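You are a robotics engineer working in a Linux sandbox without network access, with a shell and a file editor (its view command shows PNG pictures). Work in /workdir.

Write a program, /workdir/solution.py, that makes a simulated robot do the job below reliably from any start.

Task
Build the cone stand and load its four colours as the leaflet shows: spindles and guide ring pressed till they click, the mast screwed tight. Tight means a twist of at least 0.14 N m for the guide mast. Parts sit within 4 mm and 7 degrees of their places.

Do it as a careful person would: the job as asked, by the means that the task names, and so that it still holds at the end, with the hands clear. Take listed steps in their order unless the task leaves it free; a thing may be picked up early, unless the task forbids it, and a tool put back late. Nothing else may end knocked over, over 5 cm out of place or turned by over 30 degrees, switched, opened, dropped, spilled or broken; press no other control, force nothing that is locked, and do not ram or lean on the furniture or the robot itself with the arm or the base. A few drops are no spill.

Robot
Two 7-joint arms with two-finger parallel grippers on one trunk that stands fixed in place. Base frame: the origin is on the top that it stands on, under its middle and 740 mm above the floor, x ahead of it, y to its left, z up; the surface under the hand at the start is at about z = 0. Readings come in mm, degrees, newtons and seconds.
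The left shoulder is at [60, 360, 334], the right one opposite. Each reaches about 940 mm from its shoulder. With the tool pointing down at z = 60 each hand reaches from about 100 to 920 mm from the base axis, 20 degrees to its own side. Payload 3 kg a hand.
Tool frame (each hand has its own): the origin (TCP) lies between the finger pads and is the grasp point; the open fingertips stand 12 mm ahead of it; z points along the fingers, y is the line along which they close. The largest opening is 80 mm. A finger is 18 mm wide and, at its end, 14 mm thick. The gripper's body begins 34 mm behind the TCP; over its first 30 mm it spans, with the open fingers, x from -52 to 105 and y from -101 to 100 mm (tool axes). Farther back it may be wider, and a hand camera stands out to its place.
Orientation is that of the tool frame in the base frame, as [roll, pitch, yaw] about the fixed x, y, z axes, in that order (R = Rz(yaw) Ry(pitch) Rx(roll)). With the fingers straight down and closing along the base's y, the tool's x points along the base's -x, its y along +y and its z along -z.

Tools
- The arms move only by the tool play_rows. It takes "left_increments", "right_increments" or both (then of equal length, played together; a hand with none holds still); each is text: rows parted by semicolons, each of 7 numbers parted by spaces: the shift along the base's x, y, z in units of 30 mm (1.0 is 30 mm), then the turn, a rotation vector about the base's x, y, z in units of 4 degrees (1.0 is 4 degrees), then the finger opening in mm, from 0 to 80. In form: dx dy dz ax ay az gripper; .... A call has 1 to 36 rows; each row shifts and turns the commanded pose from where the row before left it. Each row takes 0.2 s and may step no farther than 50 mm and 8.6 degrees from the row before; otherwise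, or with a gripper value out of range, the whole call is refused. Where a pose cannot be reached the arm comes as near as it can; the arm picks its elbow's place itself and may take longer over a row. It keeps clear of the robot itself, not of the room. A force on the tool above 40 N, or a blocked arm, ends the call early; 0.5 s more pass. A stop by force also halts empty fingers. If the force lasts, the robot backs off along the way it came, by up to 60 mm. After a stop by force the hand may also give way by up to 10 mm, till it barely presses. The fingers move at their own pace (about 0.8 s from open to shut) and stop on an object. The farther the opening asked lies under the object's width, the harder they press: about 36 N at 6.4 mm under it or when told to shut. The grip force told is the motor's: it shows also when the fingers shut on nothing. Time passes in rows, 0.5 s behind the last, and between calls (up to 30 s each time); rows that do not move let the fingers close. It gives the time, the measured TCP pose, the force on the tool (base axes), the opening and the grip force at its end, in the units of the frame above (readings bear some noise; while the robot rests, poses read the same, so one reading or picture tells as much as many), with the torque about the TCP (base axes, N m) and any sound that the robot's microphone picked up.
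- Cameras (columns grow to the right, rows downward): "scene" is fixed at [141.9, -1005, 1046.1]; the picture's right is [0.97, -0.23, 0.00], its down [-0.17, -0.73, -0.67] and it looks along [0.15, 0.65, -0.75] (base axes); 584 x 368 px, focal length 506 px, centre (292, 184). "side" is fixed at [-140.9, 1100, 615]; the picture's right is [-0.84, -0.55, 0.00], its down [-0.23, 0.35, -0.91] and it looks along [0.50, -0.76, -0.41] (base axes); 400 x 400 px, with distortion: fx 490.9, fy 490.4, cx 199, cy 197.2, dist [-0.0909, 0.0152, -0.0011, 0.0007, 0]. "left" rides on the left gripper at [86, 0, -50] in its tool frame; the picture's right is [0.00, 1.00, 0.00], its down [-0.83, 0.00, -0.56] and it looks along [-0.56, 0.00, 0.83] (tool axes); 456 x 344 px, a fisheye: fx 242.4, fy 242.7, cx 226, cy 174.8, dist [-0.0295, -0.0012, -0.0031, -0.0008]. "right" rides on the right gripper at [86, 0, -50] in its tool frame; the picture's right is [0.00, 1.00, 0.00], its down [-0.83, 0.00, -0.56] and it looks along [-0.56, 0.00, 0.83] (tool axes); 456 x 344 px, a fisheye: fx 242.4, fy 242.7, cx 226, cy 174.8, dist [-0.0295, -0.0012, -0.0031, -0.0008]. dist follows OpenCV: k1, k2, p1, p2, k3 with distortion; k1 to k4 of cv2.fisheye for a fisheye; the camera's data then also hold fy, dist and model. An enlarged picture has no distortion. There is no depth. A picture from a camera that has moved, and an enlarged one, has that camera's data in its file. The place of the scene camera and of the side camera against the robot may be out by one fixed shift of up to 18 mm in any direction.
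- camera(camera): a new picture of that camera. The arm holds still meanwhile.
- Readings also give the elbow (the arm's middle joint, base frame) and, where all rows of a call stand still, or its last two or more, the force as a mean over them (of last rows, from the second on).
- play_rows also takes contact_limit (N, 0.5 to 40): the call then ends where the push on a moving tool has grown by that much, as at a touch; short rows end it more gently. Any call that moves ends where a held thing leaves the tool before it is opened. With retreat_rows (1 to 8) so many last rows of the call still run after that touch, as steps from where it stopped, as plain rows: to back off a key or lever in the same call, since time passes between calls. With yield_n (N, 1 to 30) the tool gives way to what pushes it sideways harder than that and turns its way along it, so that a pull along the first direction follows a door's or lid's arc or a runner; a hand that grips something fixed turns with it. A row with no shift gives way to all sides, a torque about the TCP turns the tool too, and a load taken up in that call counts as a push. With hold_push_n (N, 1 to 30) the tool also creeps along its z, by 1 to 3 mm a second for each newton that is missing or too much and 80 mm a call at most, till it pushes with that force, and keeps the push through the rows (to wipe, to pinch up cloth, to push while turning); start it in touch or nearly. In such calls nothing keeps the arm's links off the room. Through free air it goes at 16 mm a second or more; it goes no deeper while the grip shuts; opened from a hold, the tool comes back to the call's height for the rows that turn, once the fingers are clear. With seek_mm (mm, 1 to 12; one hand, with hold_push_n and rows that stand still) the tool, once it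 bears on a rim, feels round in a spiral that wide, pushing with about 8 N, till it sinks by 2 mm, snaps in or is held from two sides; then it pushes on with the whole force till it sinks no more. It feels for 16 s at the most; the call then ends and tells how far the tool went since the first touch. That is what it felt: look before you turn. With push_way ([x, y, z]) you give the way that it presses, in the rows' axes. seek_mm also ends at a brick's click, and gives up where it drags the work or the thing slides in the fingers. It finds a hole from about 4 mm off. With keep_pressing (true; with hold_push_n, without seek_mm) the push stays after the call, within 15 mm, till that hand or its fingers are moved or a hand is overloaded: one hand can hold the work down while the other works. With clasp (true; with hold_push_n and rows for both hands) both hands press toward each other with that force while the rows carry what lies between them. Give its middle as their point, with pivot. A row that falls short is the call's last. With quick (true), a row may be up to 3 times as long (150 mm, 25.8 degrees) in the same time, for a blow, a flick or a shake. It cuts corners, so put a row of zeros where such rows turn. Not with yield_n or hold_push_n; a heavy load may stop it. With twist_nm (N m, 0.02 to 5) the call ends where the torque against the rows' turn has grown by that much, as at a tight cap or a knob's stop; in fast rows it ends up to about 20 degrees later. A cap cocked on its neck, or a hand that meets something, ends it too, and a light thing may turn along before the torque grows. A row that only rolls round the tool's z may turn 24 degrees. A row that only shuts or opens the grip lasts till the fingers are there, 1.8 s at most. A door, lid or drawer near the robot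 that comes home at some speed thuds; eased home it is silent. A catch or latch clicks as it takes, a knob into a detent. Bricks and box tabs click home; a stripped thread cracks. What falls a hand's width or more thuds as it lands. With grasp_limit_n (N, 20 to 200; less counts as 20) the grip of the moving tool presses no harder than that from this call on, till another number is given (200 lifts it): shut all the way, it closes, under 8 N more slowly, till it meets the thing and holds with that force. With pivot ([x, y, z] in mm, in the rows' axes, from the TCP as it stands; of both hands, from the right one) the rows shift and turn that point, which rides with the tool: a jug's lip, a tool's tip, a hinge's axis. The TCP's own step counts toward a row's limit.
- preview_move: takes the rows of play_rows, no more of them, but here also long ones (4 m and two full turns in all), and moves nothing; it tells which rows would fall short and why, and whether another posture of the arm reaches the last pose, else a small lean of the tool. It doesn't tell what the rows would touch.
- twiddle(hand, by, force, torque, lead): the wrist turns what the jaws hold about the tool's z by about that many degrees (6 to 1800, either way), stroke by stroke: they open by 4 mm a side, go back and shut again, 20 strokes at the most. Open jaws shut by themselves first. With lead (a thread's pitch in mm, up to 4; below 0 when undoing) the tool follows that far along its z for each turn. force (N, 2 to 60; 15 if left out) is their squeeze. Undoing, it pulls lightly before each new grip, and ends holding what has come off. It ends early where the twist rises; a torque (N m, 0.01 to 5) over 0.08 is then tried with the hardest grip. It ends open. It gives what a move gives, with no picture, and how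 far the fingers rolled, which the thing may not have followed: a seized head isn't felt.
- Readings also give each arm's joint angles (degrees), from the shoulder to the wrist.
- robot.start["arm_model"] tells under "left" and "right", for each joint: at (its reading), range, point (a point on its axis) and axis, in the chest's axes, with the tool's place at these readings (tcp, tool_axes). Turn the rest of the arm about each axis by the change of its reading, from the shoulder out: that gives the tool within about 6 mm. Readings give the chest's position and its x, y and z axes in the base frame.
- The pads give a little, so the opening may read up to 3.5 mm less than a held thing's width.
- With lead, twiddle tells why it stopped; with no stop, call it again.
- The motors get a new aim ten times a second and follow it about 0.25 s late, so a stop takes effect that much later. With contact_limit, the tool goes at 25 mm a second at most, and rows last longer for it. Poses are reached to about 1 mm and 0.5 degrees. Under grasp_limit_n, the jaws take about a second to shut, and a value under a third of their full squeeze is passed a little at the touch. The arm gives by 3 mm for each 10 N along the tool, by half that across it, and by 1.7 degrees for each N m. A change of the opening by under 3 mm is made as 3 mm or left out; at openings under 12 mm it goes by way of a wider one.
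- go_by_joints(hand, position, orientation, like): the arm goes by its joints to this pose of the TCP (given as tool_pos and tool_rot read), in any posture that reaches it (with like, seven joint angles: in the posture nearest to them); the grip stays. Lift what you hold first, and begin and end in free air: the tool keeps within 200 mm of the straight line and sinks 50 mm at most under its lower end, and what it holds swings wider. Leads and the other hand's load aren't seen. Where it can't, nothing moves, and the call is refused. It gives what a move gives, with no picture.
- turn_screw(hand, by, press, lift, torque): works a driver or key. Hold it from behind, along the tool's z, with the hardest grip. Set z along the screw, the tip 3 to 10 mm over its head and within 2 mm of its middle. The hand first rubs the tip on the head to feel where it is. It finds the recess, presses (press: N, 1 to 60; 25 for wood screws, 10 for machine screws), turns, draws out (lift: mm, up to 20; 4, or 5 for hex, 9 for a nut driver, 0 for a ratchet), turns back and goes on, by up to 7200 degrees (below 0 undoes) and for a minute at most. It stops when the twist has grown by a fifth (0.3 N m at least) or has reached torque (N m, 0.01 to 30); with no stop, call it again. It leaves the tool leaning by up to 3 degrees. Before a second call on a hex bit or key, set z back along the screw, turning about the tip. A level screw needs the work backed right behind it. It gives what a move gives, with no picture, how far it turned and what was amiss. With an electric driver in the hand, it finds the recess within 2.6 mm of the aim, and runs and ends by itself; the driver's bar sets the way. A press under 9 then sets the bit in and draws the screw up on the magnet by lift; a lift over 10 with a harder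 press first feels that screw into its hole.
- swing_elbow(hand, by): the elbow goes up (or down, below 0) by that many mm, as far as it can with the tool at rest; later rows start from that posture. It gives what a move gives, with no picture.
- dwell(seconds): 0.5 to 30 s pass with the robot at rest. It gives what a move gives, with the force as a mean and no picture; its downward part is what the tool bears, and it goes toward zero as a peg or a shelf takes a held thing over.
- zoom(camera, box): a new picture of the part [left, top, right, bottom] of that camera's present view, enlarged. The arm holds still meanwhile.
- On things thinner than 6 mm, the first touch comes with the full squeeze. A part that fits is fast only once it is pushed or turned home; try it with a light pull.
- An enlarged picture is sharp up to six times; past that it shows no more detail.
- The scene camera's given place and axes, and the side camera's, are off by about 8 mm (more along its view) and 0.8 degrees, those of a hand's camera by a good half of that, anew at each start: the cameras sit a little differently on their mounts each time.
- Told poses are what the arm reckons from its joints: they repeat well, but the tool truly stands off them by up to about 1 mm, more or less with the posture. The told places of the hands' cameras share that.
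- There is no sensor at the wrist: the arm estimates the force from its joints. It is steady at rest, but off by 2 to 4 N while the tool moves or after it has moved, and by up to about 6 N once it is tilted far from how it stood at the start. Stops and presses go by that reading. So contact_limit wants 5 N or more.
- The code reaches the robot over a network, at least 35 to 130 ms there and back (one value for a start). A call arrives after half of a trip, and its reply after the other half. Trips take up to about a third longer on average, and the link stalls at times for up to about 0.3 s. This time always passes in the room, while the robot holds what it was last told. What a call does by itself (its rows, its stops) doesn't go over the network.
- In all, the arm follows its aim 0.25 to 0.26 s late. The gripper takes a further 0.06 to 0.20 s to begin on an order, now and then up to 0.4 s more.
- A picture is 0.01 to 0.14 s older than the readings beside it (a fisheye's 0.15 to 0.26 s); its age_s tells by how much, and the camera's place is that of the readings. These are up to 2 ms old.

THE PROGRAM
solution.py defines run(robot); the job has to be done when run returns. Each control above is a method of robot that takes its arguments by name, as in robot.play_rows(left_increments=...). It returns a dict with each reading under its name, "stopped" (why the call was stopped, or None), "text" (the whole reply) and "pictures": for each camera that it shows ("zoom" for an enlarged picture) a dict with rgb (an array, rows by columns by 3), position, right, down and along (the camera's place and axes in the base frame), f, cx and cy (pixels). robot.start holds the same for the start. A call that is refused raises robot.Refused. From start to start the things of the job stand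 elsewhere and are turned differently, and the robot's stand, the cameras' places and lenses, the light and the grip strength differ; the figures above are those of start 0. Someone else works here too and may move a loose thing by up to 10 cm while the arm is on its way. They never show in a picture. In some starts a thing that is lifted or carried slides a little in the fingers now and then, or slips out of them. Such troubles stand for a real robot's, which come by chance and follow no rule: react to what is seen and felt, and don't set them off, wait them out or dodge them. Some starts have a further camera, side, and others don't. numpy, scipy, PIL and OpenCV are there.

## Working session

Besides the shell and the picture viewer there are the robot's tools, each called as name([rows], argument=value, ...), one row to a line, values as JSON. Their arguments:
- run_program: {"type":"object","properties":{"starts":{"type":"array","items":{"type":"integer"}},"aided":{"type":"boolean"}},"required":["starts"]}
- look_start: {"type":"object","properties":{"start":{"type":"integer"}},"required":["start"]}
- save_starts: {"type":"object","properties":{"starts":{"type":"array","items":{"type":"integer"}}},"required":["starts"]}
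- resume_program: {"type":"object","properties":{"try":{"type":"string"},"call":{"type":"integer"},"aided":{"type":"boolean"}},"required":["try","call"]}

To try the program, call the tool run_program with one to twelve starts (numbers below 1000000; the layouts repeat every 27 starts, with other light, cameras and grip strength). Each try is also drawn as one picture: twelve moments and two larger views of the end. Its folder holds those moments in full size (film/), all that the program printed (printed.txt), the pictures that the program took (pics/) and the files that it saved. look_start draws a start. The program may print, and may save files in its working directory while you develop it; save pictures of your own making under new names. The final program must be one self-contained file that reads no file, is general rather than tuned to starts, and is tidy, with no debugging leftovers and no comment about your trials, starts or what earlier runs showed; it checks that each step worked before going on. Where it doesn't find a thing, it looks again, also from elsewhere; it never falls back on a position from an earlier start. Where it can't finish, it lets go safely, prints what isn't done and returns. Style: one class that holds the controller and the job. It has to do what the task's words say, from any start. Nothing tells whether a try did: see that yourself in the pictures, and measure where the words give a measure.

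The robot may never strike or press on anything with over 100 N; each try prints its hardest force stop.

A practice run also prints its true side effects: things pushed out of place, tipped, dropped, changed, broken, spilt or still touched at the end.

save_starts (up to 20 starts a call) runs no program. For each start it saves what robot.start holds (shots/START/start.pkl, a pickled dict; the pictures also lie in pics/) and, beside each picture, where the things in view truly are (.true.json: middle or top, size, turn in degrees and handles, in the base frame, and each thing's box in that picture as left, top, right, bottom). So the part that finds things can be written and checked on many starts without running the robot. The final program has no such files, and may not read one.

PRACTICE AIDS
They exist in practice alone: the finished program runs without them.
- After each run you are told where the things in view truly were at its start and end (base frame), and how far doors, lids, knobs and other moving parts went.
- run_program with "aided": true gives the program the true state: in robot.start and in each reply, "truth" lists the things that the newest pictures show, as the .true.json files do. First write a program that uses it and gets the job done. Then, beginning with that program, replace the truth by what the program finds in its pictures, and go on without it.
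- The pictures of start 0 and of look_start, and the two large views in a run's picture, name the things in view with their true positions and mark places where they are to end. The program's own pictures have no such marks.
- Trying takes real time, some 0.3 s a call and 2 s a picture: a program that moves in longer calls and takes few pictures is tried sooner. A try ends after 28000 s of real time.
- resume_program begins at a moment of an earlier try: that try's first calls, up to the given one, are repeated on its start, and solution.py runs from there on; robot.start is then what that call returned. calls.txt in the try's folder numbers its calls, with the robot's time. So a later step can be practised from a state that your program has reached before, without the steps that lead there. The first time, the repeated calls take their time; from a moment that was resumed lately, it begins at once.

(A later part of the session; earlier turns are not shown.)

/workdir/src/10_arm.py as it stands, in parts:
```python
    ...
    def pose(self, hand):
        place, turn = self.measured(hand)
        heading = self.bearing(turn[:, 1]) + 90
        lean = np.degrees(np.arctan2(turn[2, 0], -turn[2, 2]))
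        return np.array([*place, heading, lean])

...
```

run_program(starts=[1,2,3,4], aided=true)

```text
start 1: the program ran to its end; ended at 290 s after 96 calls; force stops 1, the hardest at 40 N; side effects: none; picture: runs/019_start1/film.png
truly, at the start (base frame, mm): cone stand base middle [326.0, 19.0, 8.0], turned -71.0 degrees; felt pad middle [298.0, 281.0, 5.0], turned -91.0 degrees; red embroidery cone middle [412.0, -185.0, 50.0], turned -106.0 degrees; felt pad middle [278.0, 355.0, 5.0], turned -92.0 degrees; yellow embroidery cone middle [190.0, -255.0, 50.0], turned -71.0 degrees; felt pad middle [414.0, 297.0, 5.0], turned -56.0 degrees; green embroidery cone middle [401.0, -272.0, 50.0], turned -78.0 degrees; felt pad middle [381.0, 422.0, 5.0], turned -76.0 degrees; blue embroidery cone middle [284.0, -209.0, 50.0], turned -93.0 degrees; cone spindle middle [222.0, 191.0, 52.0], turned -91.0 degrees; cone spindle middle [272.0, 191.0, 52.0], turned -91.0 degrees; cone spindle middle [322.0, 190.0, 52.0], turned -91.0 degrees; cone spindle middle [372.0, 189.0, 52.0], turned -91.0 degrees; guide mast middle [422.0, 188.0, 95.0], turned -91.0 degrees; guide ring middle [273.0, -391.0, 13.0], turned -92.0 degrees; cone stand leaflet middle [592.0, -13.0, 133.0], turned -99.0 degrees
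truly, at the end (base frame, mm): cone stand base middle [323.0, 17.0, 8.0], turned -74.0 degrees; felt pad middle [298.0, 281.0, 5.0], turned -91.0 degrees; red embroidery cone middle [412.0, -185.0, 50.0], turned -106.0 degrees; felt pad middle [278.0, 355.0, 5.0], turned -92.0 degrees; yellow embroidery cone middle [190.0, -255.0, 50.0], turned -71.0 degrees; felt pad middle [414.0, 297.0, 5.0], turned -56.0 degrees; green embroidery cone middle [401.0, -272.0, 50.0], turned -78.0 degrees; felt pad middle [381.0, 422.0, 5.0], turned -76.0 degrees; blue embroidery cone middle [284.0, -209.0, 50.0], turned -93.0 degrees; cone spindle middle [222.0, 191.0, 52.0], turned -91.0 degrees; cone spindle middle [272.0, 191.0, 52.0], turned -91.0 degrees; cone spindle middle [322.0, 190.0, 52.0], turned -91.0 degrees; cone spindle middle [372.0, 189.0, 52.0], turned -91.0 degrees; guide mast middle [323.0, 17.0, 90.0], turned 168.0 degrees; guide ring middle [273.0, -391.0, 13.0], turned -92.0 degrees; spindle block middle [322.0, 190.0, 10.0], turned -91.0 degrees
Again: the mast did not screw home
Again: the right hand did not get to its pose
ed out of the %s hand" % (thing.name, hand))
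<run_path>.ConeStand.Trouble: the guide mast slipped out of the right hand

start 2: the program ran to its end; ended at 928 s after 464 calls; force stops 0; side effects: none; picture: runs/019_start2/film.png
truly, at the start (base frame, mm): cone stand base middle [361.0, -3.0, 8.0], turned -77.0 degrees; felt pad middle [211.0, 314.0, 5.0], turned -69.0 degrees; red embroidery cone middle [363.0, -190.0, 50.0], turned -84.0 degrees; felt pad middle [309.0, 319.0, 5.0], turned -121.0 degrees; yellow embroidery cone middle [263.0, -277.0, 50.0], turned -111.0 degrees; felt pad middle [440.0, 302.0, 5.0], turned -80.0 degrees; green embroidery cone middle [467.0, -232.0, 50.0], turned -77.0 degrees; felt pad middle [401.0, 415.0, 5.0], turned -54.0 degrees; blue embroidery cone middle [232.0, -176.0, 50.0], turned -65.0 degrees; cone spindle middle [239.0, 192.0, 52.0], turned -87.0 degrees; cone spindle middle [289.0, 195.0, 52.0], turned -87.0 degrees; cone spindle middle [339.0, 197.0, 52.0], turned -87.0 degrees; cone spindle middle [389.0, 200.0, 52.0], turned -87.0 degrees; guide mast middle [439.0, 202.0, 95.0], turned -87.0 degrees; guide ring middle [446.0, -416.0, 13.0], turned -115.0 degrees; cone stand leaflet middle [631.0, -27.0, 133.0], turned -85.0 degrees
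truly, at the end (base frame, mm): cone stand base middle [360.0, -3.0, 8.0], turned -77.0 degrees; felt pad middle [398.0, 56.0, 20.0], turned -87.0 degrees; red embroidery cone middle [398.0, 58.0, 74.0], turned -101.0 degrees; felt pad middle [301.0, 34.0, 20.0], turned -93.0 degrees; yellow embroidery cone middle [420.0, -40.0, 74.0], turned -114.0 degrees; felt pad middle [420.0, -41.0, 20.0], turned -159.0 degrees; green embroidery cone middle [300.0, 34.0, 74.0], turned -19.0 degrees; felt pad middle [323.0, -63.0, 20.0], turned -148.0 degrees; blue embroidery cone middle [323.0, -64.0, 74.0], turned -68.0 degrees; cone spindle middle [323.0, -63.0, 47.0], turned -93.0 degrees; cone spindle middle [301.0, 35.0, 47.0], turned 57.0 degrees; cone spindle middle [420.0, -41.0, 47.0], turned 148.0 degrees; cone spindle middle [398.0, 57.0, 47.0], turned -122.0 degrees; guide mast middle [360.0, -3.0, 90.0], turned -105.0 degrees; guide ring middle [360.0, -3.0, 178.0], turned -32.0 degrees; yarn cake middle [740.0, -370.0, 550.0], turned -95.0 degrees
Again: the fingers missed the felt pad

start 3: the program ran to its end; ended at 755 s after 377 calls; force stops 0; side effects: none; picture: runs/019_start3/film.png
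truly, at the start (base frame, mm): cone stand base middle [359.0, -6.0, 8.0], turned -86.0 degrees; felt pad middle [248.0, 296.0, 5.0], turned -82.0 degrees; red embroidery cone middle [405.0, -171.0, 50.0], turned -69.0 degrees; felt pad middle [319.0, 415.0, 5.0], turned -93.0 degrees; yellow embroidery cone middle [205.0, -291.0, 50.0], turned -57.0 degrees; felt pad middle [515.0, 256.0, 5.0], turned -54.0 degrees; green embroidery cone middle [396.0, -278.0, 50.0], turned -98.0 degrees; felt pad middle [423.0, 424.0, 5.0], turned -71.0 degrees; blue embroidery cone middle [279.0, -185.0, 50.0], turned -52.0 degrees; cone spindle middle [229.0, 183.0, 52.0], turned -82.0 degrees; cone spindle middle [279.0, 190.0, 52.0], turned -82.0 degrees; cone spindle middle [328.0, 197.0, 52.0], turned -82.0 degrees; cone spindle middle [378.0, 204.0, 52.0], turned -82.0 degrees; guide mast middle [427.0, 211.0, 95.0], turned -82.0 degrees; guide ring middle [369.0, -410.0, 13.0], turned -91.0 degrees; cone stand leaflet middle [638.0, -43.0, 133.0], turned -98.0 degrees
truly, at the end (base frame, mm): cone stand base middle [359.0, -6.0, 8.0], turned -86.0 degrees; felt pad middle [405.0, 48.0, 20.0], turned -12.0 degrees; red embroidery cone middle [405.0, -171.0, 50.0], turned -69.0 degrees; felt pad middle [305.0, 41.0, 20.0], turned 77.0 degrees; yellow embroidery cone middle [205.0, -291.0, 50.0], turned -57.0 degrees; felt pad middle [412.0, -52.0, 20.0], turned -126.0 degrees; green embroidery cone middle [396.0, -278.0, 50.0], turned -98.0 degrees; felt pad middle [418.0, 424.0, 5.0], turned -60.0 degrees; blue embroidery cone middle [279.0, -185.0, 50.0], turned -52.0 degrees; cone spindle middle [312.0, -59.0, 47.0], turned -100.0 degrees; cone spindle middle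 [306.0, 41.0, 47.0], turned 48.0 degrees; cone spindle middle [412.0, -52.0, 47.0], turned 139.0 degrees; cone spindle middle [406.0, 47.0, 47.0], turned -41.0 degrees; guide mast middle [359.0, -6.0, 90.0], turned -86.0 degrees; guide ring middle [369.0, -410.0, 13.0], turned -91.0 degrees; spindle block middle [328.0, 197.0, 10.0], turned -82.0 degrees
Again: the felt pad slipped out of the right hand
Again: the fingers missed the felt pad
Again: the felt pad slipped out of the left hand
Again: the felt pad slipped out of the left hand
Again: the felt pad slipped out of the left hand
^^^^
  File "solution.py", line 1388, in put_on
    raise self.Trouble("gave up")
<run_path>.ConeStand.Trouble: gave up

start 4: the program ran to its end; ended at 641 s after 291 calls; force stops 0; side effects: none; picture: runs/019_start4/film.png
truly, at the start (base frame, mm): cone stand base middle [368.0, 7.0, 8.0], turned -110.0 degrees; felt pad middle [300.0, 289.0, 5.0], turned -95.0 degrees; red embroidery cone middle [405.0, -175.0, 50.0], turned -87.0 degrees; felt pad middle [298.0, 380.0, 5.0], turned -78.0 degrees; yellow embroidery cone middle [319.0, -259.0, 50.0], turned -93.0 degrees; felt pad middle [441.0, 299.0, 5.0], turned -68.0 degrees; green embroidery cone middle [440.0, -268.0, 50.0], turned -54.0 degrees; felt pad middle [380.0, 415.0, 5.0], turned -83.0 degrees; blue embroidery cone middle [304.0, -167.0, 50.0], turned -85.0 degrees; cone spindle middle [217.0, 210.0, 52.0], turned -99.0 degrees; cone spindle middle [267.0, 202.0, 52.0], turned -99.0 degrees; cone spindle middle [316.0, 195.0, 52.0], turned -99.0 degrees; cone spindle middle [366.0, 187.0, 52.0], turned -99.0 degrees; guide mast middle [415.0, 180.0, 95.0], turned -99.0 degrees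; guide ring middle [278.0, -417.0, 13.0], turned -113.0 degrees; cone stand leaflet middle [647.0, 53.0, 133.0], turned -87.0 degrees
truly, at the end (base frame, mm): cone stand base middle [368.0, 6.0, 8.0], turned -110.0 degrees; felt pad middle [300.0, 289.0, 5.0], turned -95.0 degrees; red embroidery cone middle [405.0, -175.0, 50.0], turned -87.0 degrees; felt pad middle [383.0, -123.0, 13.0], turned 109.0 degrees; yellow embroidery cone middle [319.0, -259.0, 50.0], turned -93.0 degrees; felt pad middle [441.0, 299.0, 5.0], turned -68.0 degrees; green embroidery cone middle [440.0, -268.0, 50.0], turned -54.0 degrees; felt pad middle [432.0, 37.0, 20.0], turned -119.0 degrees; blue embroidery cone middle [304.0, -167.0, 50.0], turned -85.0 degrees; cone spindle middle [304.0, -24.0, 47.0], turned -155.0 degrees; cone spindle middle [338.0, 70.0, 47.0], turned 25.0 degrees; cone spindle middle [398.0, -57.0, 47.0], turned -110.0 degrees; cone spindle middle [432.0, 37.0, 47.0], turned -65.0 degrees; guide mast middle [368.0, 6.0, 90.0], turned -93.0 degrees; guide ring middle [278.0, -417.0, 13.0], turned -113.0 degrees; cone stand leaflet middle [647.0, 53.0, 133.0], turned -87.0 degrees
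Again: the felt pad slipped out of the right hand
Again: the felt pad did not go down its spindle
Again: the felt pad did not go down its spindle
^^^^
  File "solution.py", line 1388, in put_on
    raise self.Trouble("gave up")
<run_path>.ConeStand.Trouble: gave up
```

```bash
cd /workdir; tail -qn1 runs/019*/log.txt; cat runs/019_start1/log.txt | grep -v "^  \|plate \[" | tail -n +13 | cut -c1-200
```

```text
 96 cpu 20.202999046 real 294.6081738471985 t 290.0
464 cpu 63.632653944000005 real 915.870893239975 t 928.4
377 cpu 60.990207802 real 750.6987359523773 t 755.3
291 cpu 48.665538844000004 real 658.059980392456 t 640.4
 95   ! play_rows right t=288 [324.2  17.5 175. ] F [-3.7, -5.2, -6.5] T [0.14, 0.27, 0.01] w 23.1 27.9 stopped in row 4 (right hand): the force on the tool passed its limit at 40 N (the readings are 
 95 TROUBLE present the right hand did not get to its pose
 96   ! play_rows right t=290 [326.5  19.8 197.4] F [0.2, 0.6, 0.0] T [-0.12, 0.26, 0.01] w 0.0 22.0 stopped in row 1 (right hand): the held thing left the tool; the commanded pose is now the measured
 96 TROUBLE lose the guide mast slipped out of the right hand
 96 Traceback (most recent call last):
<run_path>.ConeStand.Trouble: the right hand did not get to its pose

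During handling of the above exception, another exception occurred:

Traceback (most recent call last):
<run_path>.ConeStand.Trouble: the guide mast slipped out of the right hand

 96 cpu 20.202999046 real 294.6081738471985 t 290.0
```

```bash
cd /workdir; cat > dev/lg.sh <<'E'
# usage: lg.sh run from to
awk -v a=${2:-0} -v b=${3:-9999} '$1+0>=a && $1+0<=b && $1 ~ /^[0-9]+$/' /workdir/runs/$1*/log.txt | grep -v "  plate \[" | sed -e 's/; the commanded pose.*//' -e 's/play_rows //' -e 's/stopped in row [0-9]* ([a-z]* hand)://' -e 's/the force on the tool changed by as much as was asked/TOUCH/' -e 's/  */ /g' | cut -c1-${W:-210}
E
sh dev/lg.sh 019_start1 84 94; echo; sh dev/lg.sh 019_start2 225; echo
```

```text
 84 hold fit [-0.2 0. 0. ] tilt 0.0 0.62 true-est [-0.9 0.6 0.3] tilt 0 w 23.4 27.4
 85 pin [0.32, 0.73, 0.0] 0.75 [-0.5, 0.3, 0.0] 0.73
 90 entered [325.9 18.5 10.5]
 91 ! right t=177 [326.2 19. 161.4] F [0.5, 2.4, -3.4] T [0.12, 0.01, 0.13] w 23.4 28.5 TOUCH
 92 ! twiddle right t=239 [326.5 18.9 160.9] F [-0.1, 0.8, 0.8] T [-0.18, 0.06, 0.13] w 37.6 0.0 fingers rolled: 990.0
 93 ! twiddle right t=285 [326. 19. 158.3] F [0.3, -0.3, 0.7] T [0.14, 0.21, 0.12] w 37.6 0.1 fingers rolled: 500.0 | stopped: the twist at the wrist rose to the torque asked for
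 94 ! right t=287 [323.8 16.5 161.1] F [-6.1, -9.0, 1.8] T [0.24, 0.3, 0.15] w 23.4 28.3 TOUCH

228 hold fit [-6.5 -0. 5.1] tilt -4.2 0.57 true-est [ 0.4 -0.2 0.2] tilt 0 w 49.7 2.5
230 slipped on [397.8 55.7 42.4]
234 seat fit [-0.3 1.1 -1.6] 0.89 true-est [0.1 0.1 0.5] tilt 0
234 GRIP felt pad [434. 303.4 0. ] right [225. 0.]
241 close [438.6 302.4 0. ] true-est [ 1.4 -0.4 0.5] tilt 0
245 TROUBLE pick the fingers missed the felt pad
246 GRIP felt pad [438.6 302.4 0. ] left [135. 12.]
258 GRIP felt pad [377.1 266.7 0. ] right [270. 0.]
271 close [376.3 265.9 0. ] true-est [ 0.7 -0.9 0.5] tilt 0
275 picked 50.4 2.6
281 hold fit [-3.1 -0. 2.1] tilt 1.0 0.54 true-est [-0.8 -0.3 0.1] tilt 0 w 50.4 1.9
283 slipped on [419. -41.6 44.4]
287 seat fit [ 1. 0.3 -1.6] 0.90 true-est [1.9 0. 0.5] tilt 0
287 GRIP felt pad [305.5 319.9 0. ] right [255. 0.]
294 close [308. 319.6 0. ] true-est [ 1. -0.6 0.5] tilt 0
297 ! right t=634 [308.9 319.9 13.2] F [0.7, 0.3, 0.1] T [0.15, 0.13, 0.09] w 49.0 3.4 the held thing left the tool
298 picked 49.0 3.1
305 hold fit [-3.6 -0. 1.9] tilt 1.7 0.58 true-est [ 0.3 0.1 -0.2] tilt 0 w 49.0 2.8
307 slipped on [300.5 34.1 46.1]
311 seat fit [-1. 0.5 -1.5] 0.89 true-est [ 0.6 -0.5 0.5] tilt 0
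311 GRIP felt pad [396.5 415.4 0. ] left [195. 12.]
322 close [400.2 415.2 0. ] true-est [ 0.8 -0.2 0.5] tilt 0
326 picked 50.8 1.9
332 hold fit [-4.1 0. 1.9] tilt 2.4 0.46 true-est [ 0.5 -1.4 0.3] tilt 0 w 50.8 2.2
334 slipped on [321.8 -63. 44.3]
338 seat fit [ 0.5 -0.6 -1.8] 0.90 true-est [1.3 0.3 0.5] tilt 0
338 GRIP red cone [ 357.7 -188.8 0. ] left [120. 0.]
346 close [ 362.3 -190.8 0. ] true-est [0.7 0.8 0. ] tilt 0
350 picked 42.0 32.5
356 hold fit [-0.1 0. 0.4] tilt 0.4 0.67 true-est [-0.3 0.6 0.2] tilt 0 w 42.0 31.8
358 slipped on [398.5 58.2 23.7]
362 seat fit [-0.4 0.7 1.1] 0.85 true-est [0.4 0.6 0. ] tilt 0
362 GRIP yellow cone [ 257.1 -275.4 0. ] left [105. 0.]
369 close [ 262.2 -277.5 0. ] true-est [0.8 0.5 0. ] tilt 0
373 picked 42.0 31.8
380 hold fit [-0.1 -0. 2.1] tilt 2.2 0.59 true-est [-0.1 0.1 -0.2] tilt 0 w 42.0 31.7
382 slipped on [420.5 -39.7 23.9]
386 seat fit [ 0.1 -0.4 0.3] 0.81 true-est [ 0.9 -0.6 0. ] tilt 0
386 GRIP green cone [ 461.3 -230.6 0. ] left [135. 0.]
392 close [ 466.2 -232.4 0. ] true-est [0.8 0.4 0. ] tilt 0
396 picked 42.3 32.5
402 hold fit [1. 0. 0.2] tilt 0.4 0.79 true-est [ 0.5 0.2 -0. ] tilt 0 w 42.3 31.8
404 slipped on [299.3 34.1 23.9]
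408 seat fit [-1. 0. 1.1] 0.79 true-est [1.1 0.2 0. ] tilt 0
408 GRIP blue cone [ 225.9 -174.5 0. ] left [105. 0.]
416 close [ 230.8 -176.4 0. ] true-est [1.2 0.4 0. ] tilt 0
420 picked 41.6 32.2
427 hold fit [ 0.1 -0. 0.5] tilt 1.2 0.64 true-est [-0.2 0.5 0.1] tilt 0 w 41.6 32.4
429 slipped on [322. -60.9 24.9]
433 seat fit [ 1.8 -3.2 0.7] 0.82 true-est [ 3. -3.6 0. ] tilt 0
433 GRIP guide ring [ 439.9 -417.1 0. ] right [165. 0.]
444 close [ 445.2 -415.7 0. ] true-est [ 0.8 -0.3 0. ] tilt 0
448 picked 21.3 32.2
453 hold fit [-3.8 0. 0.8] tilt -0.6 0.64 true-est [0.6 1.2 0.3] tilt 0 w 21.3 31.1
456 ! right t=911 [360.7 -3.9 186.6] F [2.5, 0.8, 1.9] T [-0.07, 0.22, 0.04] w 21.3 32.6 the right tool went since the first touch: [0.4, -0.2, 0.1] | it sank and bears again, or is held from two sides
457 ! right t=918 [360.1 -4. 185.4] F [-0.3, 2.4, 1.3] T [-0.15, -0.1, 0.15] w 21.3 31.5 the right tool went since the first touch: [-0.6, -0.2, -1.2] | heard: snap | it sank and bears again, or is held from tw
457 pressed [359.9 -4.3 164.9]
461 seat fit [ 1.1 2.4 -2.1] 0.67 true-est [0.3 0.7 0. ] tilt 0
464 cpu 63.632653944000005 real 915.870893239975 t 928.4
```

```bash
cd /workdir; sh dev/lg.sh 019_start3 225 | grep -v "close\|seat fit"; echo; sh dev/lg.sh 019_start4 195
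```

```text
227 TROUBLE lose the felt pad slipped out of the right hand
232 found [246.7 296.4 0. ] [0. 0. 1.]
232 GRIP felt pad [246.7 296.4 0. ] right [225. 12.]
241 ! right t=496 [247.7 297.2 15.8] F [-0.4, 0.2, 2.4] T [-0.02, -0.14, 0.1] w 49.9 0.2 the held thing left the tool
242 TROUBLE pick the fingers missed the felt pad
243 GRIP felt pad [247.2 296.9 0. ] right [195. 12.]
254 ! right t=520 [246.9 297.6 15. ] F [0.1, 0.2, 3.0] T [0.1, -0.19, 0.12] w 43.7 12.1 the held thing left the tool
255 picked 50.5 2.7
262 hold fit [-4.5 0. 1. ] tilt -6.1 0.50 true-est [-0.5 0.6 -1.1] tilt 1 w 50.2 2.6
264 slipped on [405.2 46.7 44. ]
268 GRIP felt pad [507.3 258. 0. ] left [165. 12.]
284 ! left t=584 [515.1 255.5 15.4] F [0.6, -0.1, 1.7] T [-0.01, -0.13, -0.02] w 49.0 3.7 the held thing left the tool
285 picked 49.0 3.5
291 hold fit [-4.4 0. 2.9] tilt 0.4 0.43 true-est [ 0.2 -1.1 0.3] tilt 0 w 49.0 3.7
293 slipped on [410.8 -51.8 43.9]
297 GRIP felt pad [313.8 412.9 0. ] left [195. 32.]
306 ! left t=620 [319.7 415.9 16.3] F [0.4, -0.1, 1.3] T [-0.24, -0.22, -0.03] w 43.4 11.5 the held thing left the tool
307 picked 50.5 2.0
313 hold fit [-7.3 0. 3.5] tilt -7.9 0.62 true-est [-1.2 0.3 -0.9] tilt 0 w 50.2 2.1
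315 slipped on [305.4 41.6 42.7]
319 GRIP felt pad [416.2 422.7 0. ] left [195. 0.]
328 ! left t=662 [421.9 424.2 13.5] F [0.4, 0.7, 1.7] T [-0.14, -0.04, 0.09] w 45.0 1.9 the held thing left the tool
329 picked 50.5 0.0
334 TROUBLE lose the felt pad slipped out of the left hand
340 found [422.3 409.7 0. ] [0. 0. 1.]
340 GRIP felt pad [422.3 409.7 0. ] left [195. 0.]
349 ! left t=701 [420.7 424.1 13.5] F [2.4, 0.1, 1.0] T [-0.06, 0.15, 0.06] w 47.7 5.1 the held thing left the tool
350 picked 48.0 4.2
355 TROUBLE lose the felt pad slipped out of the left hand
361 found [419.3 410.8 0. ] [0. 0. 1.]
361 GRIP felt pad [419.3 410.8 0. ] left [195. 0.]
370 ! left t=740 [420.6 424.4 13.9] F [2.3, 0.4, 2.5] T [-0.16, 0.14, 0.19] w 47.7 4.3 the held thing left the tool
371 picked 50.2 0.0
376 TROUBLE lose the felt pad slipped out of the left hand
377 Traceback (most recent call last):
377 cpu 60.990207802 real 750.6987359523773 t 755.3

197 hold fit [ 2.6 0. -1. ] tilt 6.7 0.66 true-est [-1. -0.9 -0. ] tilt 0 w 13.1 42.0
198 pin [-0.35, 0.1, 0.0] 0.85 [-0.65, 0.88, 0.0] 0.66
202 entered [304.4 -23. 10.4]
203 ! right t=457 [305.1 -23.4 64.2] F [0.2, -1.8, 20.5] T [-0.08, -0.26, 0.29] w 13.1 42.1 heard: snap
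203 pressed [304.9 -22.3 5.1]
205 off pose right [-0.6 -0.3 -7.3 0. -0. ] [-1.5, 0.0, 0.2] [ 51. 0.6 0. 158.7 -28.1 11.1 53.1]
208 seat fit [ 4. 1.5 -3.5] 0.68 true-est [-0.6 -1. 0. ] tilt 0
208 GRIP felt pad [377.6 412.5 0. ] left [195. 22.]
219 close [379.8 415.6 0. ] true-est [ 0.2 -0.6 0.5] tilt 0
222 ! left t=505 [381. 416. 16.6] F [-0.1, -0.7, 2.5] T [0.06, -0.03, 0.04] w 48.6 4.0 the held thing left the tool
223 picked 48.6 4.0
229 hold fit [-6.1 -0. 4.4] tilt -3.3 0.54 true-est [ 0.6 -0.6 0.4] tilt 0 w 48.6 4.5
231 slipped on [430.8 37.3 42.1]
235 seat fit [-0.1 0.7 -1.9] 0.90 true-est [0.5 0.1 0.5] tilt 0
235 GRIP felt pad [296.5 378.4 0. ] right [150. 12.]
249 close [298.9 380. 0. ] true-est [-0.9 0. 0.5] tilt 0
252 ! right t=570 [299.5 379.6 15.3] F [-0.9, -0.7, 0.4] T [0.0, -0.13, 0.35] w 47.6 4.0 the held thing left the tool
253 picked 50.0 0.0
259 TROUBLE lose the felt pad slipped out of the right hand
264 found [299.4 375.8 0. ] [0. 0. 1.]
264 GRIP felt pad [299.4 375.8 0. ] right [285. -12.]
270 close [298.7 380.1 0. ] true-est [-0.7 -0.1 0.5] tilt 0
273 ! right t=607 [298.8 379.5 15.2] F [-1.7, -1.0, 1.5] T [0.01, -0.28, 0.03] w 49.0 4.9 the held thing left the tool
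274 picked 48.8 3.7
281 hold fit [-3.2 0. 2.5] tilt 1.7 0.57 true-est [-0.8 0.1 -0.1] tilt 1 w 48.8 4.1
283 ! right t=625 [400. -60.1 80.5] F [-6.4, -3.6, -0.1] T [0.13, -0.16, 0.27] w 48.5 2.3 TOUCH
283 TROUBLE slip_on the felt pad did not go down its spindle
284 off pose right [ 3.1 -0.1 0.8 -0.3 -0. ] [-1.6, -1.5, -1.0] [ 28.7 1.1 11. 147.4 22.8 29.8 -94.7]
288 hold fit [-4.7 -0. 0.4] tilt -12.2 0.45 true-est [-1. 1.9 0.9] tilt 16 w 48.8 4.1
290 ! right t=637 [402.6 -60.4 80.7] F [-4.2, -1.7, -0.4] T [0.13, -0.23, 0.08] w 51.2 1.3 TOUCH
290 TROUBLE slip_on the felt pad did not go down its spindle
291 Traceback (most recent call last):
291 cpu 48.665538844000004 real 658.059980392456 t 640.4
```

```bash
cd /workdir && wc -l src/*.py dev/*.py && cat src/00_head.py src/10_arm.py
```

```text
   130 src/00_head.py
   209 src/10_arm.py
   214 src/20_move.py
   236 src/30_see.py
   245 src/40_find.py
   102 src/50_plan.py
   270 src/60_job.py
     1 dev/am.py
    16 dev/col.py
    23 dev/col2.py
    57 dev/collect_body.py
    19 dev/exp1.py
    28 dev/exp_body.py
    26 dev/geo.py
    76 dev/hooks.py
    30 dev/kin.py
    82 dev/lib0.py
    12 dev/mont.py
    37 dev/off.py
    18 dev/reach.py
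    33 dev/t1.py
    27 dev/t2.py
    28 dev/t3.py
     5 dev/t4.py
    34 dev/t5.py
    10 dev/t6.py
    11 dev/t7.py
    15 dev/tab.py
     7 dev/tr.py
  2001 total
"""Builds the cone stand of the leaflet: mast, spindles, felt pads, cones, guide ring.

Lengths are in mm, angles in degrees. A hand pose is [x, y, z, heading, lean]: the heading is the
bearing of the hand's camera side, and a lean above 0 swings the fingers toward that side.
"""
import itertools
from types import SimpleNamespace

import cv2
import numpy as np
from scipy.optimize import least_squares
from scipy.spatial.transform import Rotation

HANDS = ("right", "left")
UP = np.array([0.0, 0.0, 1.0])

# The base plate, the block that holds the loose pins, and the leaflet.
PLATE_HALF, PLATE_TOP, HOLE_RADIUS = 95.0, 15.0, 4.2
CORNERS = np.array([[50.0, 50.0], [50.0, -50.0], [-50.0, 50.0], [-50.0, -50.0]])
CENTRE = np.zeros(2)
HOLES = np.vstack([CENTRE, CORNERS])
BLOCK_HALF, BLOCK_TOP, BLOCK_SLOTS = (125.0, 30.0), 20.0, (-100.0, -50.0, 0.0, 50.0, 100.0)
SHEET_WIDTH, SHEET_LENGTH, SHEET_SLANT = 420.0, 297.0, 27.5
PANEL_MIDDLE, PANEL_HALF, PANEL_SCALE = np.array([151.0, 67.0]), 45.5, 0.48

TABLE = ((0.0, 820.0), (-680.0, 680.0))

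# Each round part: its outline, the rims that show and circles on its coloured skin, as (radius, height over the
# foot); the height and width of its grip and the fingers' opening round it and on it; the heights of its foot
# where it meets its seat and where it is home.
PARTS = {
    "mast": dict(outline=[(3.9, 0), (3.9, 11), (9, 11), (9, 14), (5, 14), (5, 137), (12, 137), (12, 161),
                          (4, 161), (4, 170.5), (3, 172)],
                 rims=[(9, 14), (12, 137), (12, 161), (4, 161), (3, 172)], skin=[(12, 143), (12, 155)],
                 sure=0.5, middle=130, frame=55, grip=148.0, width=24.0, opening=46.0, squeeze=0.0, entry=15.0, home=4.0),
    "spindle": dict(outline=[(3.9, 0), (3.9, 10), (8.5, 10), (8.5, 11.5), (7, 13), (7, 75), (4, 84)],
                    rims=[(8.5, 10), (4, 84)], skin=[(7, 25), (7, 45), (7, 65)],
                    sure=0.45, middle=42, frame=52, grip=56.0, width=14.0, opening=36.0, squeeze=0.0, entry=15.0, home=5.0),
    "pad": dict(outline=[(28, 0), (28, 9)], rims=[(28, 0), (28, 9), (9, 9)], skin=[(14, 9), (23, 9)],
                sure=0.6, middle=5, frame=48, grip=4.5, width=56.0, opening=74.0, squeeze=50.0, entry=89.0, home=15.0),
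    "cone": dict(outline=[(28, 0), (28, 3), (21, 4), (21, 12), (26.3, 12), (19, 88), (12, 92), (12, 100)],
                 rims=[(28, 3), (26.3, 12), (19, 88), (12, 92), (12, 100), (8, 100)],
                 skin=[(24.5, 30), (22.5, 50), (20.5, 72)],
                 sure=0.58, middle=50, frame=72, grip=76.0, width=42.0, opening=64.0, squeeze=0.0, entry=89.0, home=24.0),
    "ring": dict(outline=[(11, 0), (11, 24), (9.5, 26)], rims=[(11, 0), (11, 24), (9.5, 26), (67.6, 3), (71, 3)],
                 skin=[(11, 20), (6, 26)],
                 sure=0.42, middle=8, frame=85, grip=17.0, width=22.0, opening=44.0, squeeze=0.0, entry=176.0, home=165.0),
}
RING_RADIUS, EYE_CIRCLE, EYE_TOP = 69.0, 65.0, 6.5
PIN_IN_BLOCK = {"mast": 9.0, "spindle": 10.0}
PAD_RELEASE = 60.0
MAST_TWIST, MAST_PITCH = 0.3, 1.25

# Colours beside the white table: hue, its slack, and the ramps (0, 1, 1, 0) of saturation and brightness.
VIVID, ANY = (0.25, 0.45, 2, 3), (0.1, 0.2, 20, 30)
TINTS = {
    "red": (357, 16, VIVID, ANY), "yellow": (46, 16, VIVID, ANY), "green": (130, 36, VIVID, ANY),
    "blue": (224, 22, VIVID, ANY), "orange": (21, 16, (0.4, 0.55, 2, 3), (0.5, 0.7, 20, 30)),
    "teal": (190, 34, (0.08, 0.17, 0.5, 0.6), (0.05, 0.1, 0.62, 0.8)),
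    "brown": (22, 24, (0.12, 0.25, 0.6, 0.7), (0.05, 0.1, 0.55, 0.7)),
    "felt": (0, 400, (-2, -1, 0.13, 0.2), (0.28, 0.4, 0.6, 1.0)),
    "black": (0, 400, (-2, -1, 0.17, 0.27), (-2, -1, 0.3, 0.45))}
COLOURS = ("red", "yellow", "green", "blue")
GOOD_FIT = 0.5

# The hand as boxes in the tool frame (low corner, high corner), without the fingers.
HAND_BOXES = np.array([
    [[-21, -102, -100], [21, 102, -34]],
    [[-52, -19, -84], [-20, 19, -42]],
    [[72, -18, -86], [110, 18, -44]],
    [[20, -6, -98], [85, 6, -62]],
    [[-24, -95, -160], [24, 95, -100]]], float)
PAD_AHEAD = 3.5
CARRY_FLOOR = 135.0
MAX_ROWS = 36


class ConeStand:
    """The controller of both arms and their cameras, and the job itself."""

    class Trouble(Exception):
        """A step did not work out; it may be tried again."""

    def __init__(self, robot):
        self.robot = robot
        self.state = dict(robot.start)
        self.arms = {hand: self.describe_arm(hand) for hand in HANDS}
        self.plate = self.block = self.sheet = None
        self.things = ([self.new_thing("mast", "guide mast", "black")]
                       + [self.new_thing("spindle", "spindle", "black") for _ in CORNERS]
                       + [self.new_thing("pad", "felt pad", "felt") for _ in CORNERS]
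                       + [self.new_thing("cone", colour + " cone", colour) for colour in COLOURS]
                       + [self.new_thing("ring", "guide ring", "orange")])
        self.plan = None
        self.settled = True

    @staticmethod
    def new_thing(kind, name, tint):
        """A part: where it is (foot, axis, a spoke's way), its slot in the block or its seat on the plate."""
        return SimpleNamespace(kind=kind, name=name, tint=tint, foot=None, axis=UP, spoke=np.array([1.0, 0, 0]),
                               slot=None, seat=None, done=False, failed=[])

    # ------------------------------------------------------------------ small geometry

    @staticmethod
    def wrap(angle, period=360.0):
        return (angle + period / 2) % period - period / 2

    @staticmethod
    def unit(vector):
        return vector / np.maximum(np.linalg.norm(vector, axis=-1, keepdims=True), 1e-9)

    @staticmethod
    def bearing(vector):
        return float(np.degrees(np.arctan2(vector[1], vector[0])))

    @staticmethod
    def yawed(angle):
        c, s = np.cos(np.radians(angle)), np.sin(np.radians(angle))
        return np.array([[c, -s, 0], [s, c, 0], [0, 0, 1]])

    def axes(self, pose):
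        """The tool's axes (columns) at a hand pose."""
        c, s = np.cos(np.radians(pose[4])), np.sin(np.radians(pose[4]))
        return self.yawed(pose[3]) @ np.array([[c, 0, s], [0, -1, 0], [s, 0, -c]])

    @staticmethod
    def raised(pose, by):
        return pose + np.array([0, 0, by, 0, 0])

    # ------------------------------------------------------------------ readings and kinematics

    def call(self, name, **arguments):
        reply = getattr(self.robot, name)(**arguments)
        self.state.update({key: value for key, value in reply.items() if key != "pictures"})
        self.settled = name in ("camera", "zoom", "dwell")
        return reply

    def measured(self, hand):
        """The tool's place and axes as read."""
        turn = Rotation.from_euler("xyz", self.state[hand + "_tool_rot"], degrees=True)
        return np.array(self.state[hand + "_tool_pos"], float), turn.as_matrix()

    def pose(self, hand):
        place, turn = self.measured(hand)
        heading = self.bearing(turn[:, 1]) + 90
        lean = np.degrees(np.arctan2(turn[2, 0], -turn[2, 2]))
        return np.array([*place, heading, lean])

    def joints(self, hand):
        return np.array(self.state[hand + "_joint angles"], float)

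    def describe_arm(self, hand):
        model, chest = self.state["arm_model"][hand], np.array(self.state["chest position"])
        axis = self.unit(np.array(model["axis"], float))
        cross = np.array([np.cross(np.eye(3), a) for a in axis])
        place, turn = self.measured(hand)
        picture = self.state["pictures"][hand]
        view = np.array([picture["right"], picture["down"], picture["along"]]).T
        return SimpleNamespace(
            at=np.array(model["at"]), limits=np.array(model["range"]), point=np.array(model["point"]) + chest,
            axis=axis, cross=cross, cross2=cross @ cross, tcp=np.array(model["tcp"]) + chest,
            tool=Rotation.from_matrix(np.array(model["tool_axes"]).T).as_matrix(), side=np.sign(axis[0, 2]),
            foot=(np.array(model["point"][0]) + chest) * [1, 1, 0], aim=(place, turn), opening=80.0,
            held=None, facing=None, lens=picture, mount=(turn.T @ (picture["position"] - place), turn.T @ view),
            camera_error=np.zeros(6), white=None, exposure=1.0)

    def forward(self, hand, angles):
        """The tool's place and axes, and a point and the direction of each joint's axis."""
        arm = self.arms[hand]
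        change = np.radians(angles - arm.at)[:, None, None]
        turns = np.eye(3) + np.sin(change) * arm.cross + (1 - np.cos(change)) * arm.cross2
        turn, shift, points, axes = np.eye(3), np.zeros(3), [], []
        for point, axis, step in zip(arm.point, arm.axis, turns):
            points.append(turn @ point + shift)
            axes.append(turn @ axis)
            turn = turn @ step
            shift = points[-1] - turn @ point
        return turn @ arm.tcp + shift, turn @ arm.tool, np.array(points), np.array(axes)

    def wrist_roll(self, hand, pose):
        """The last joint's angle at a pose, with the arm in an upright plane."""
        arm = self.arms[hand]
        middle = arm.limits[6].mean()
        return middle + self.wrap(arm.side * (self.bearing(pose[:3] - arm.foot) + 180 - pose[3]) - middle)

    def solve(self, hand, pose, seed=None):
        """Joint angles for a pose, near the seed or else with the elbow up; None if there are none."""
        arm, goal = self.arms[hand], self.axes(pose)
        freedom = np.ones(7)
        if seed is None:
            reach = np.linalg.norm((pose[:3] - arm.foot)[:2])
            seed = [arm.side * self.bearing(pose[:3] - arm.foot), reach / 14 - 15, 0, 215 - reach / 5.5, 0, 45,
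                    self.wrist_roll(hand, pose)]
            freedom[2] = 0.15
        angles = np.array(seed, float)
        for _ in range(30):
            place, turn, points, axes = self.forward(hand, angles)
            error = np.r_[(pose[:3] - place) / 300, np.cross(turn.T, goal.T).sum(0) / 2]
            if np.linalg.norm(error) < 2e-3:
                inside = np.all(angles > arm.limits[:, 0] + 2) and np.all(angles < arm.limits[:, 1] - 2)
                return angles if inside and angles[3] > 36 else None
            jacobian = np.vstack([np.cross(axes, place - points).T / 300, axes.T]) * freedom
            step = freedom * (jacobian.T @ np.linalg.solve(jacobian @ jacobian.T + 5e-4 * np.eye(6), error))
            angles = angles + np.degrees(step) * min(1.0, 0.4 / np.abs(step).max())
        return None

    # ------------------------------------------------------------------ clearance

    @staticmethod
    def beads(start, end, radius, gap=None):
        """Spheres (x, y, z, radius) along a line."""
        start, end = np.asarray(start, float), np.asarray(end, float)
        count = int(np.linalg.norm(end - start) / (gap or 0.8 * radius)) + 2
        return np.c_[np.linspace(start, end, count), np.full(count, radius)]

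    @staticmethod
    def shape(kind):
        """Spheres that fill a part, in its own frame."""
        around = np.radians(np.arange(0, 360, 15))
        circle = np.c_[np.cos(around), np.sin(around)]
        if kind == "pad":
            return np.c_[23 * circle, np.full(24, 4.5), np.full(24, 5.5)]
        if kind == "ring":
            rim = np.c_[RING_RADIUS * circle, np.full(24, 3.0), np.full(24, 5.0)]
            return np.vstack([rim, [[0, 0, 14, 14]]])
        heights, radii = {
            "cone": ([22, 40, 58, 76, 90], [29, 25, 24, 23, 14]),
            "spindle": (range(6, 80, 6), [7.5] * 13),
            "mast": ([*range(6, 140, 7), 145, 153, 167], [6] * 20 + [13.5, 13.5, 5])}[kind]
        return np.array([[0, 0, z, r] for z, r in zip(heights, radii)], float)

    def placed(self, kind, foot, axis):
        """The spheres of a part that stands on this foot along this axis."""
        spheres = self.shape(kind)
        return np.c_[foot + spheres[:, :3] @ self.frame_along(axis).T, spheres[:, 3]]

    def frame_along(self, axis):
        first = self.unit(np.cross(axis, [0, 1, 0] if abs(axis[1]) < 0.8 else [1, 0, 0]))
        return np.array([first, np.cross(axis, first), axis]).T

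    def arm_spheres(self, hand, angles):
        """An arm that stands still, with the room that the robot keeps around itself."""
        place, turn, points, axes = self.forward(hand, angles)
        foot, shoulder, elbow, wrist = self.arms[hand].foot, points[1], points[3], points[5]
        return np.vstack([
            self.beads(foot + 20 * UP, foot + [-80, 0, 20], 86), self.beads(foot + 70 * UP, shoulder, 72),
            self.beads(shoulder - 70 * axes[1], shoulder + 70 * axes[1], 74),
            self.beads(foot + 210 * UP, shoulder - 65 * axes[1], 70),
            self.beads(shoulder + 65 * axes[1], (shoulder + points[2]) / 2, 70), self.beads(shoulder, points[2], 74),
            self.beads(elbow - 60 * axes[3], elbow + 60 * axes[3], 76), self.beads(elbow, wrist, 80),
            self.beads(points[6], place, 110)])

    def surroundings(self, hand, without=(), other_angles=None):
        """All that the hand must keep off, as spheres."""
        other = self.other(hand)
        groups = [self.beads([0, 0, 10], [0, 0, 60], 66), self.beads([-90, 0, 108], [52, 0, 108], 46),
                  self.beads([-3, 0, 115], [-200, 0, 1040], 36), self.beads([720, -700, 500], [720, 700, 500], 70),
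                  self.arm_spheres(other, self.joints(other) if other_angles is None else other_angles)]
        for slab, half, top in ((self.plate, (PLATE_HALF, PLATE_HALF), PLATE_TOP), (self.block, BLOCK_HALF, BLOCK_TOP)):
            if slab is not None:
                for y in np.linspace(10 - half[1], half[1] - 10, int(half[1] / 7)):
                    ends = [self.on(slab, (x, y), top - 12) for x in (10 - half[0], half[0] - 10)]
                    groups.append(self.beads(*ends, 12, 14))
        if self.sheet is not None:
            groups.append(self.sheet_spheres())
        return np.vstack(groups + [self.standing(without)])

    def sheet_spheres(self):
        return np.vstack([self.beads(self.on_sheet(self.sheet, -SHEET_WIDTH / 2, up),
                                     self.on_sheet(self.sheet, SHEET_WIDTH / 2, up), 14, 20)
                          for up in np.arange(0, SHEET_LENGTH + 5, 20)])

    def standing(self, without=()):
        """The spheres of the parts whose places are known."""
        return np.vstack([np.zeros((0, 4))] + [
            self.placed(thing.kind, thing.foot, thing.axis) for thing in self.things
            if thing.foot is not None and not any(thing is skipped for skipped in without)])

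    def on(self, slab, point, height):
        """A point given in the frame of the plate or of the block."""
        return np.array([slab[0], slab[1], height]) + self.yawed(slab[2])[:, :2] @ np.asarray(point, float)

    def on_sheet(self, sheet, right, up):
        """A point of the leaflet, given from the middle of its lower edge."""
        slant = np.radians(SHEET_SLANT)
        return self.on(sheet, (up * np.sin(slant), -right), up * np.cos(slant))

    @staticmethod
    def hand_boxes(opening):
        half = opening / 2
        return np.concatenate([HAND_BOXES, [
            [[-9, half, -8], [9, half + 14, 12]], [[-9, -half - 14, -8], [9, -half, 12]],
            [[-11, half, -34], [11, half + 27, -8]], [[-11, -half - 27, -34], [11, -half, -8]]]])

    def clearance(self, hand, angles, pose, spheres, opening, load=None):
        """The least gap between the arm, with its load (spheres in the tool frame), and these spheres."""
        _, _, points, axes = self.forward(hand, angles)
        place, turn, boxes = pose[:3], self.axes(pose), self.hand_boxes(opening)
        middles, halves = boxes.mean(1), (boxes[:, 1] - boxes[:, 0]) / 2
        lowest = place[2] + middles @ turn[2] - halves @ np.abs(turn[2])
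        if lowest.min() < 0.5:
            return lowest.min() - 0.5
        gaps = [lowest[:len(HAND_BOXES)].min()]
        own = self.arms[hand].foot
        column = np.vstack([self.beads(own + 20 * UP, points[1], 72),
                            self.beads(points[1] - 70 * axes[1], points[1] + 70 * axes[1], 70)])
        near = np.vstack([spheres, column])
        near = near[np.linalg.norm(near[:, :3] - place, axis=1) < 260 + near[:, 3]]
        if len(near):
            local = (near[:, :3] - place) @ turn
            outside = np.maximum(np.abs(local[:, None] - middles) - halves, 0)
            gaps.append((np.linalg.norm(outside, axis=2).min(1) - near[:, 3]).min())
            if load is not None:
                apart = np.linalg.norm(local[:, None] - load[:, :3], axis=2) - load[:, 3]
                gaps.append((apart.min(1) - near[:, 3]).min())
        elbow, wrist, sideways = points[3], points[5], axes[5]
        middle = (elbow + wrist) / 2
        links = [(place - 105 * turn[:, 2], place - 140 * turn[:, 2], 34),
                 (place - 145 * turn[:, 2], place - 215 * turn[:, 2], 47), (points[6], wrist, 52),
                 (wrist, wrist + 55 * sideways, 56), (wrist + 70 * sideways, middle + 70 * sideways, 46),
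                 (middle, elbow, 64), (elbow - 55 * axes[3], elbow + 55 * axes[3], 62), (points[2], points[1], 62)]
        for start, end, radius in links:
            along = end - start
            share = np.clip((spheres[:, :3] - start) @ along / (along @ along), 0, 1)
            apart = np.linalg.norm(spheres[:, :3] - start - share[:, None] * along, axis=1)
            gaps += [(apart - spheres[:, 3]).min() - radius, min(start[2], end[2]) - radius]
        return min(gaps)

    def sweep(self, hand, poses, angles, spheres, opening, load=None):
        """The least clearance along these poses and the joint angles at their end (None: out of reach)."""
        least = np.inf
        for pose in poses:
            angles = self.solve(hand, pose, angles)
            if angles is None:
                return -np.inf, None
            least = min(least, self.clearance(hand, angles, pose, spheres, opening, load))
        return least, angles
```

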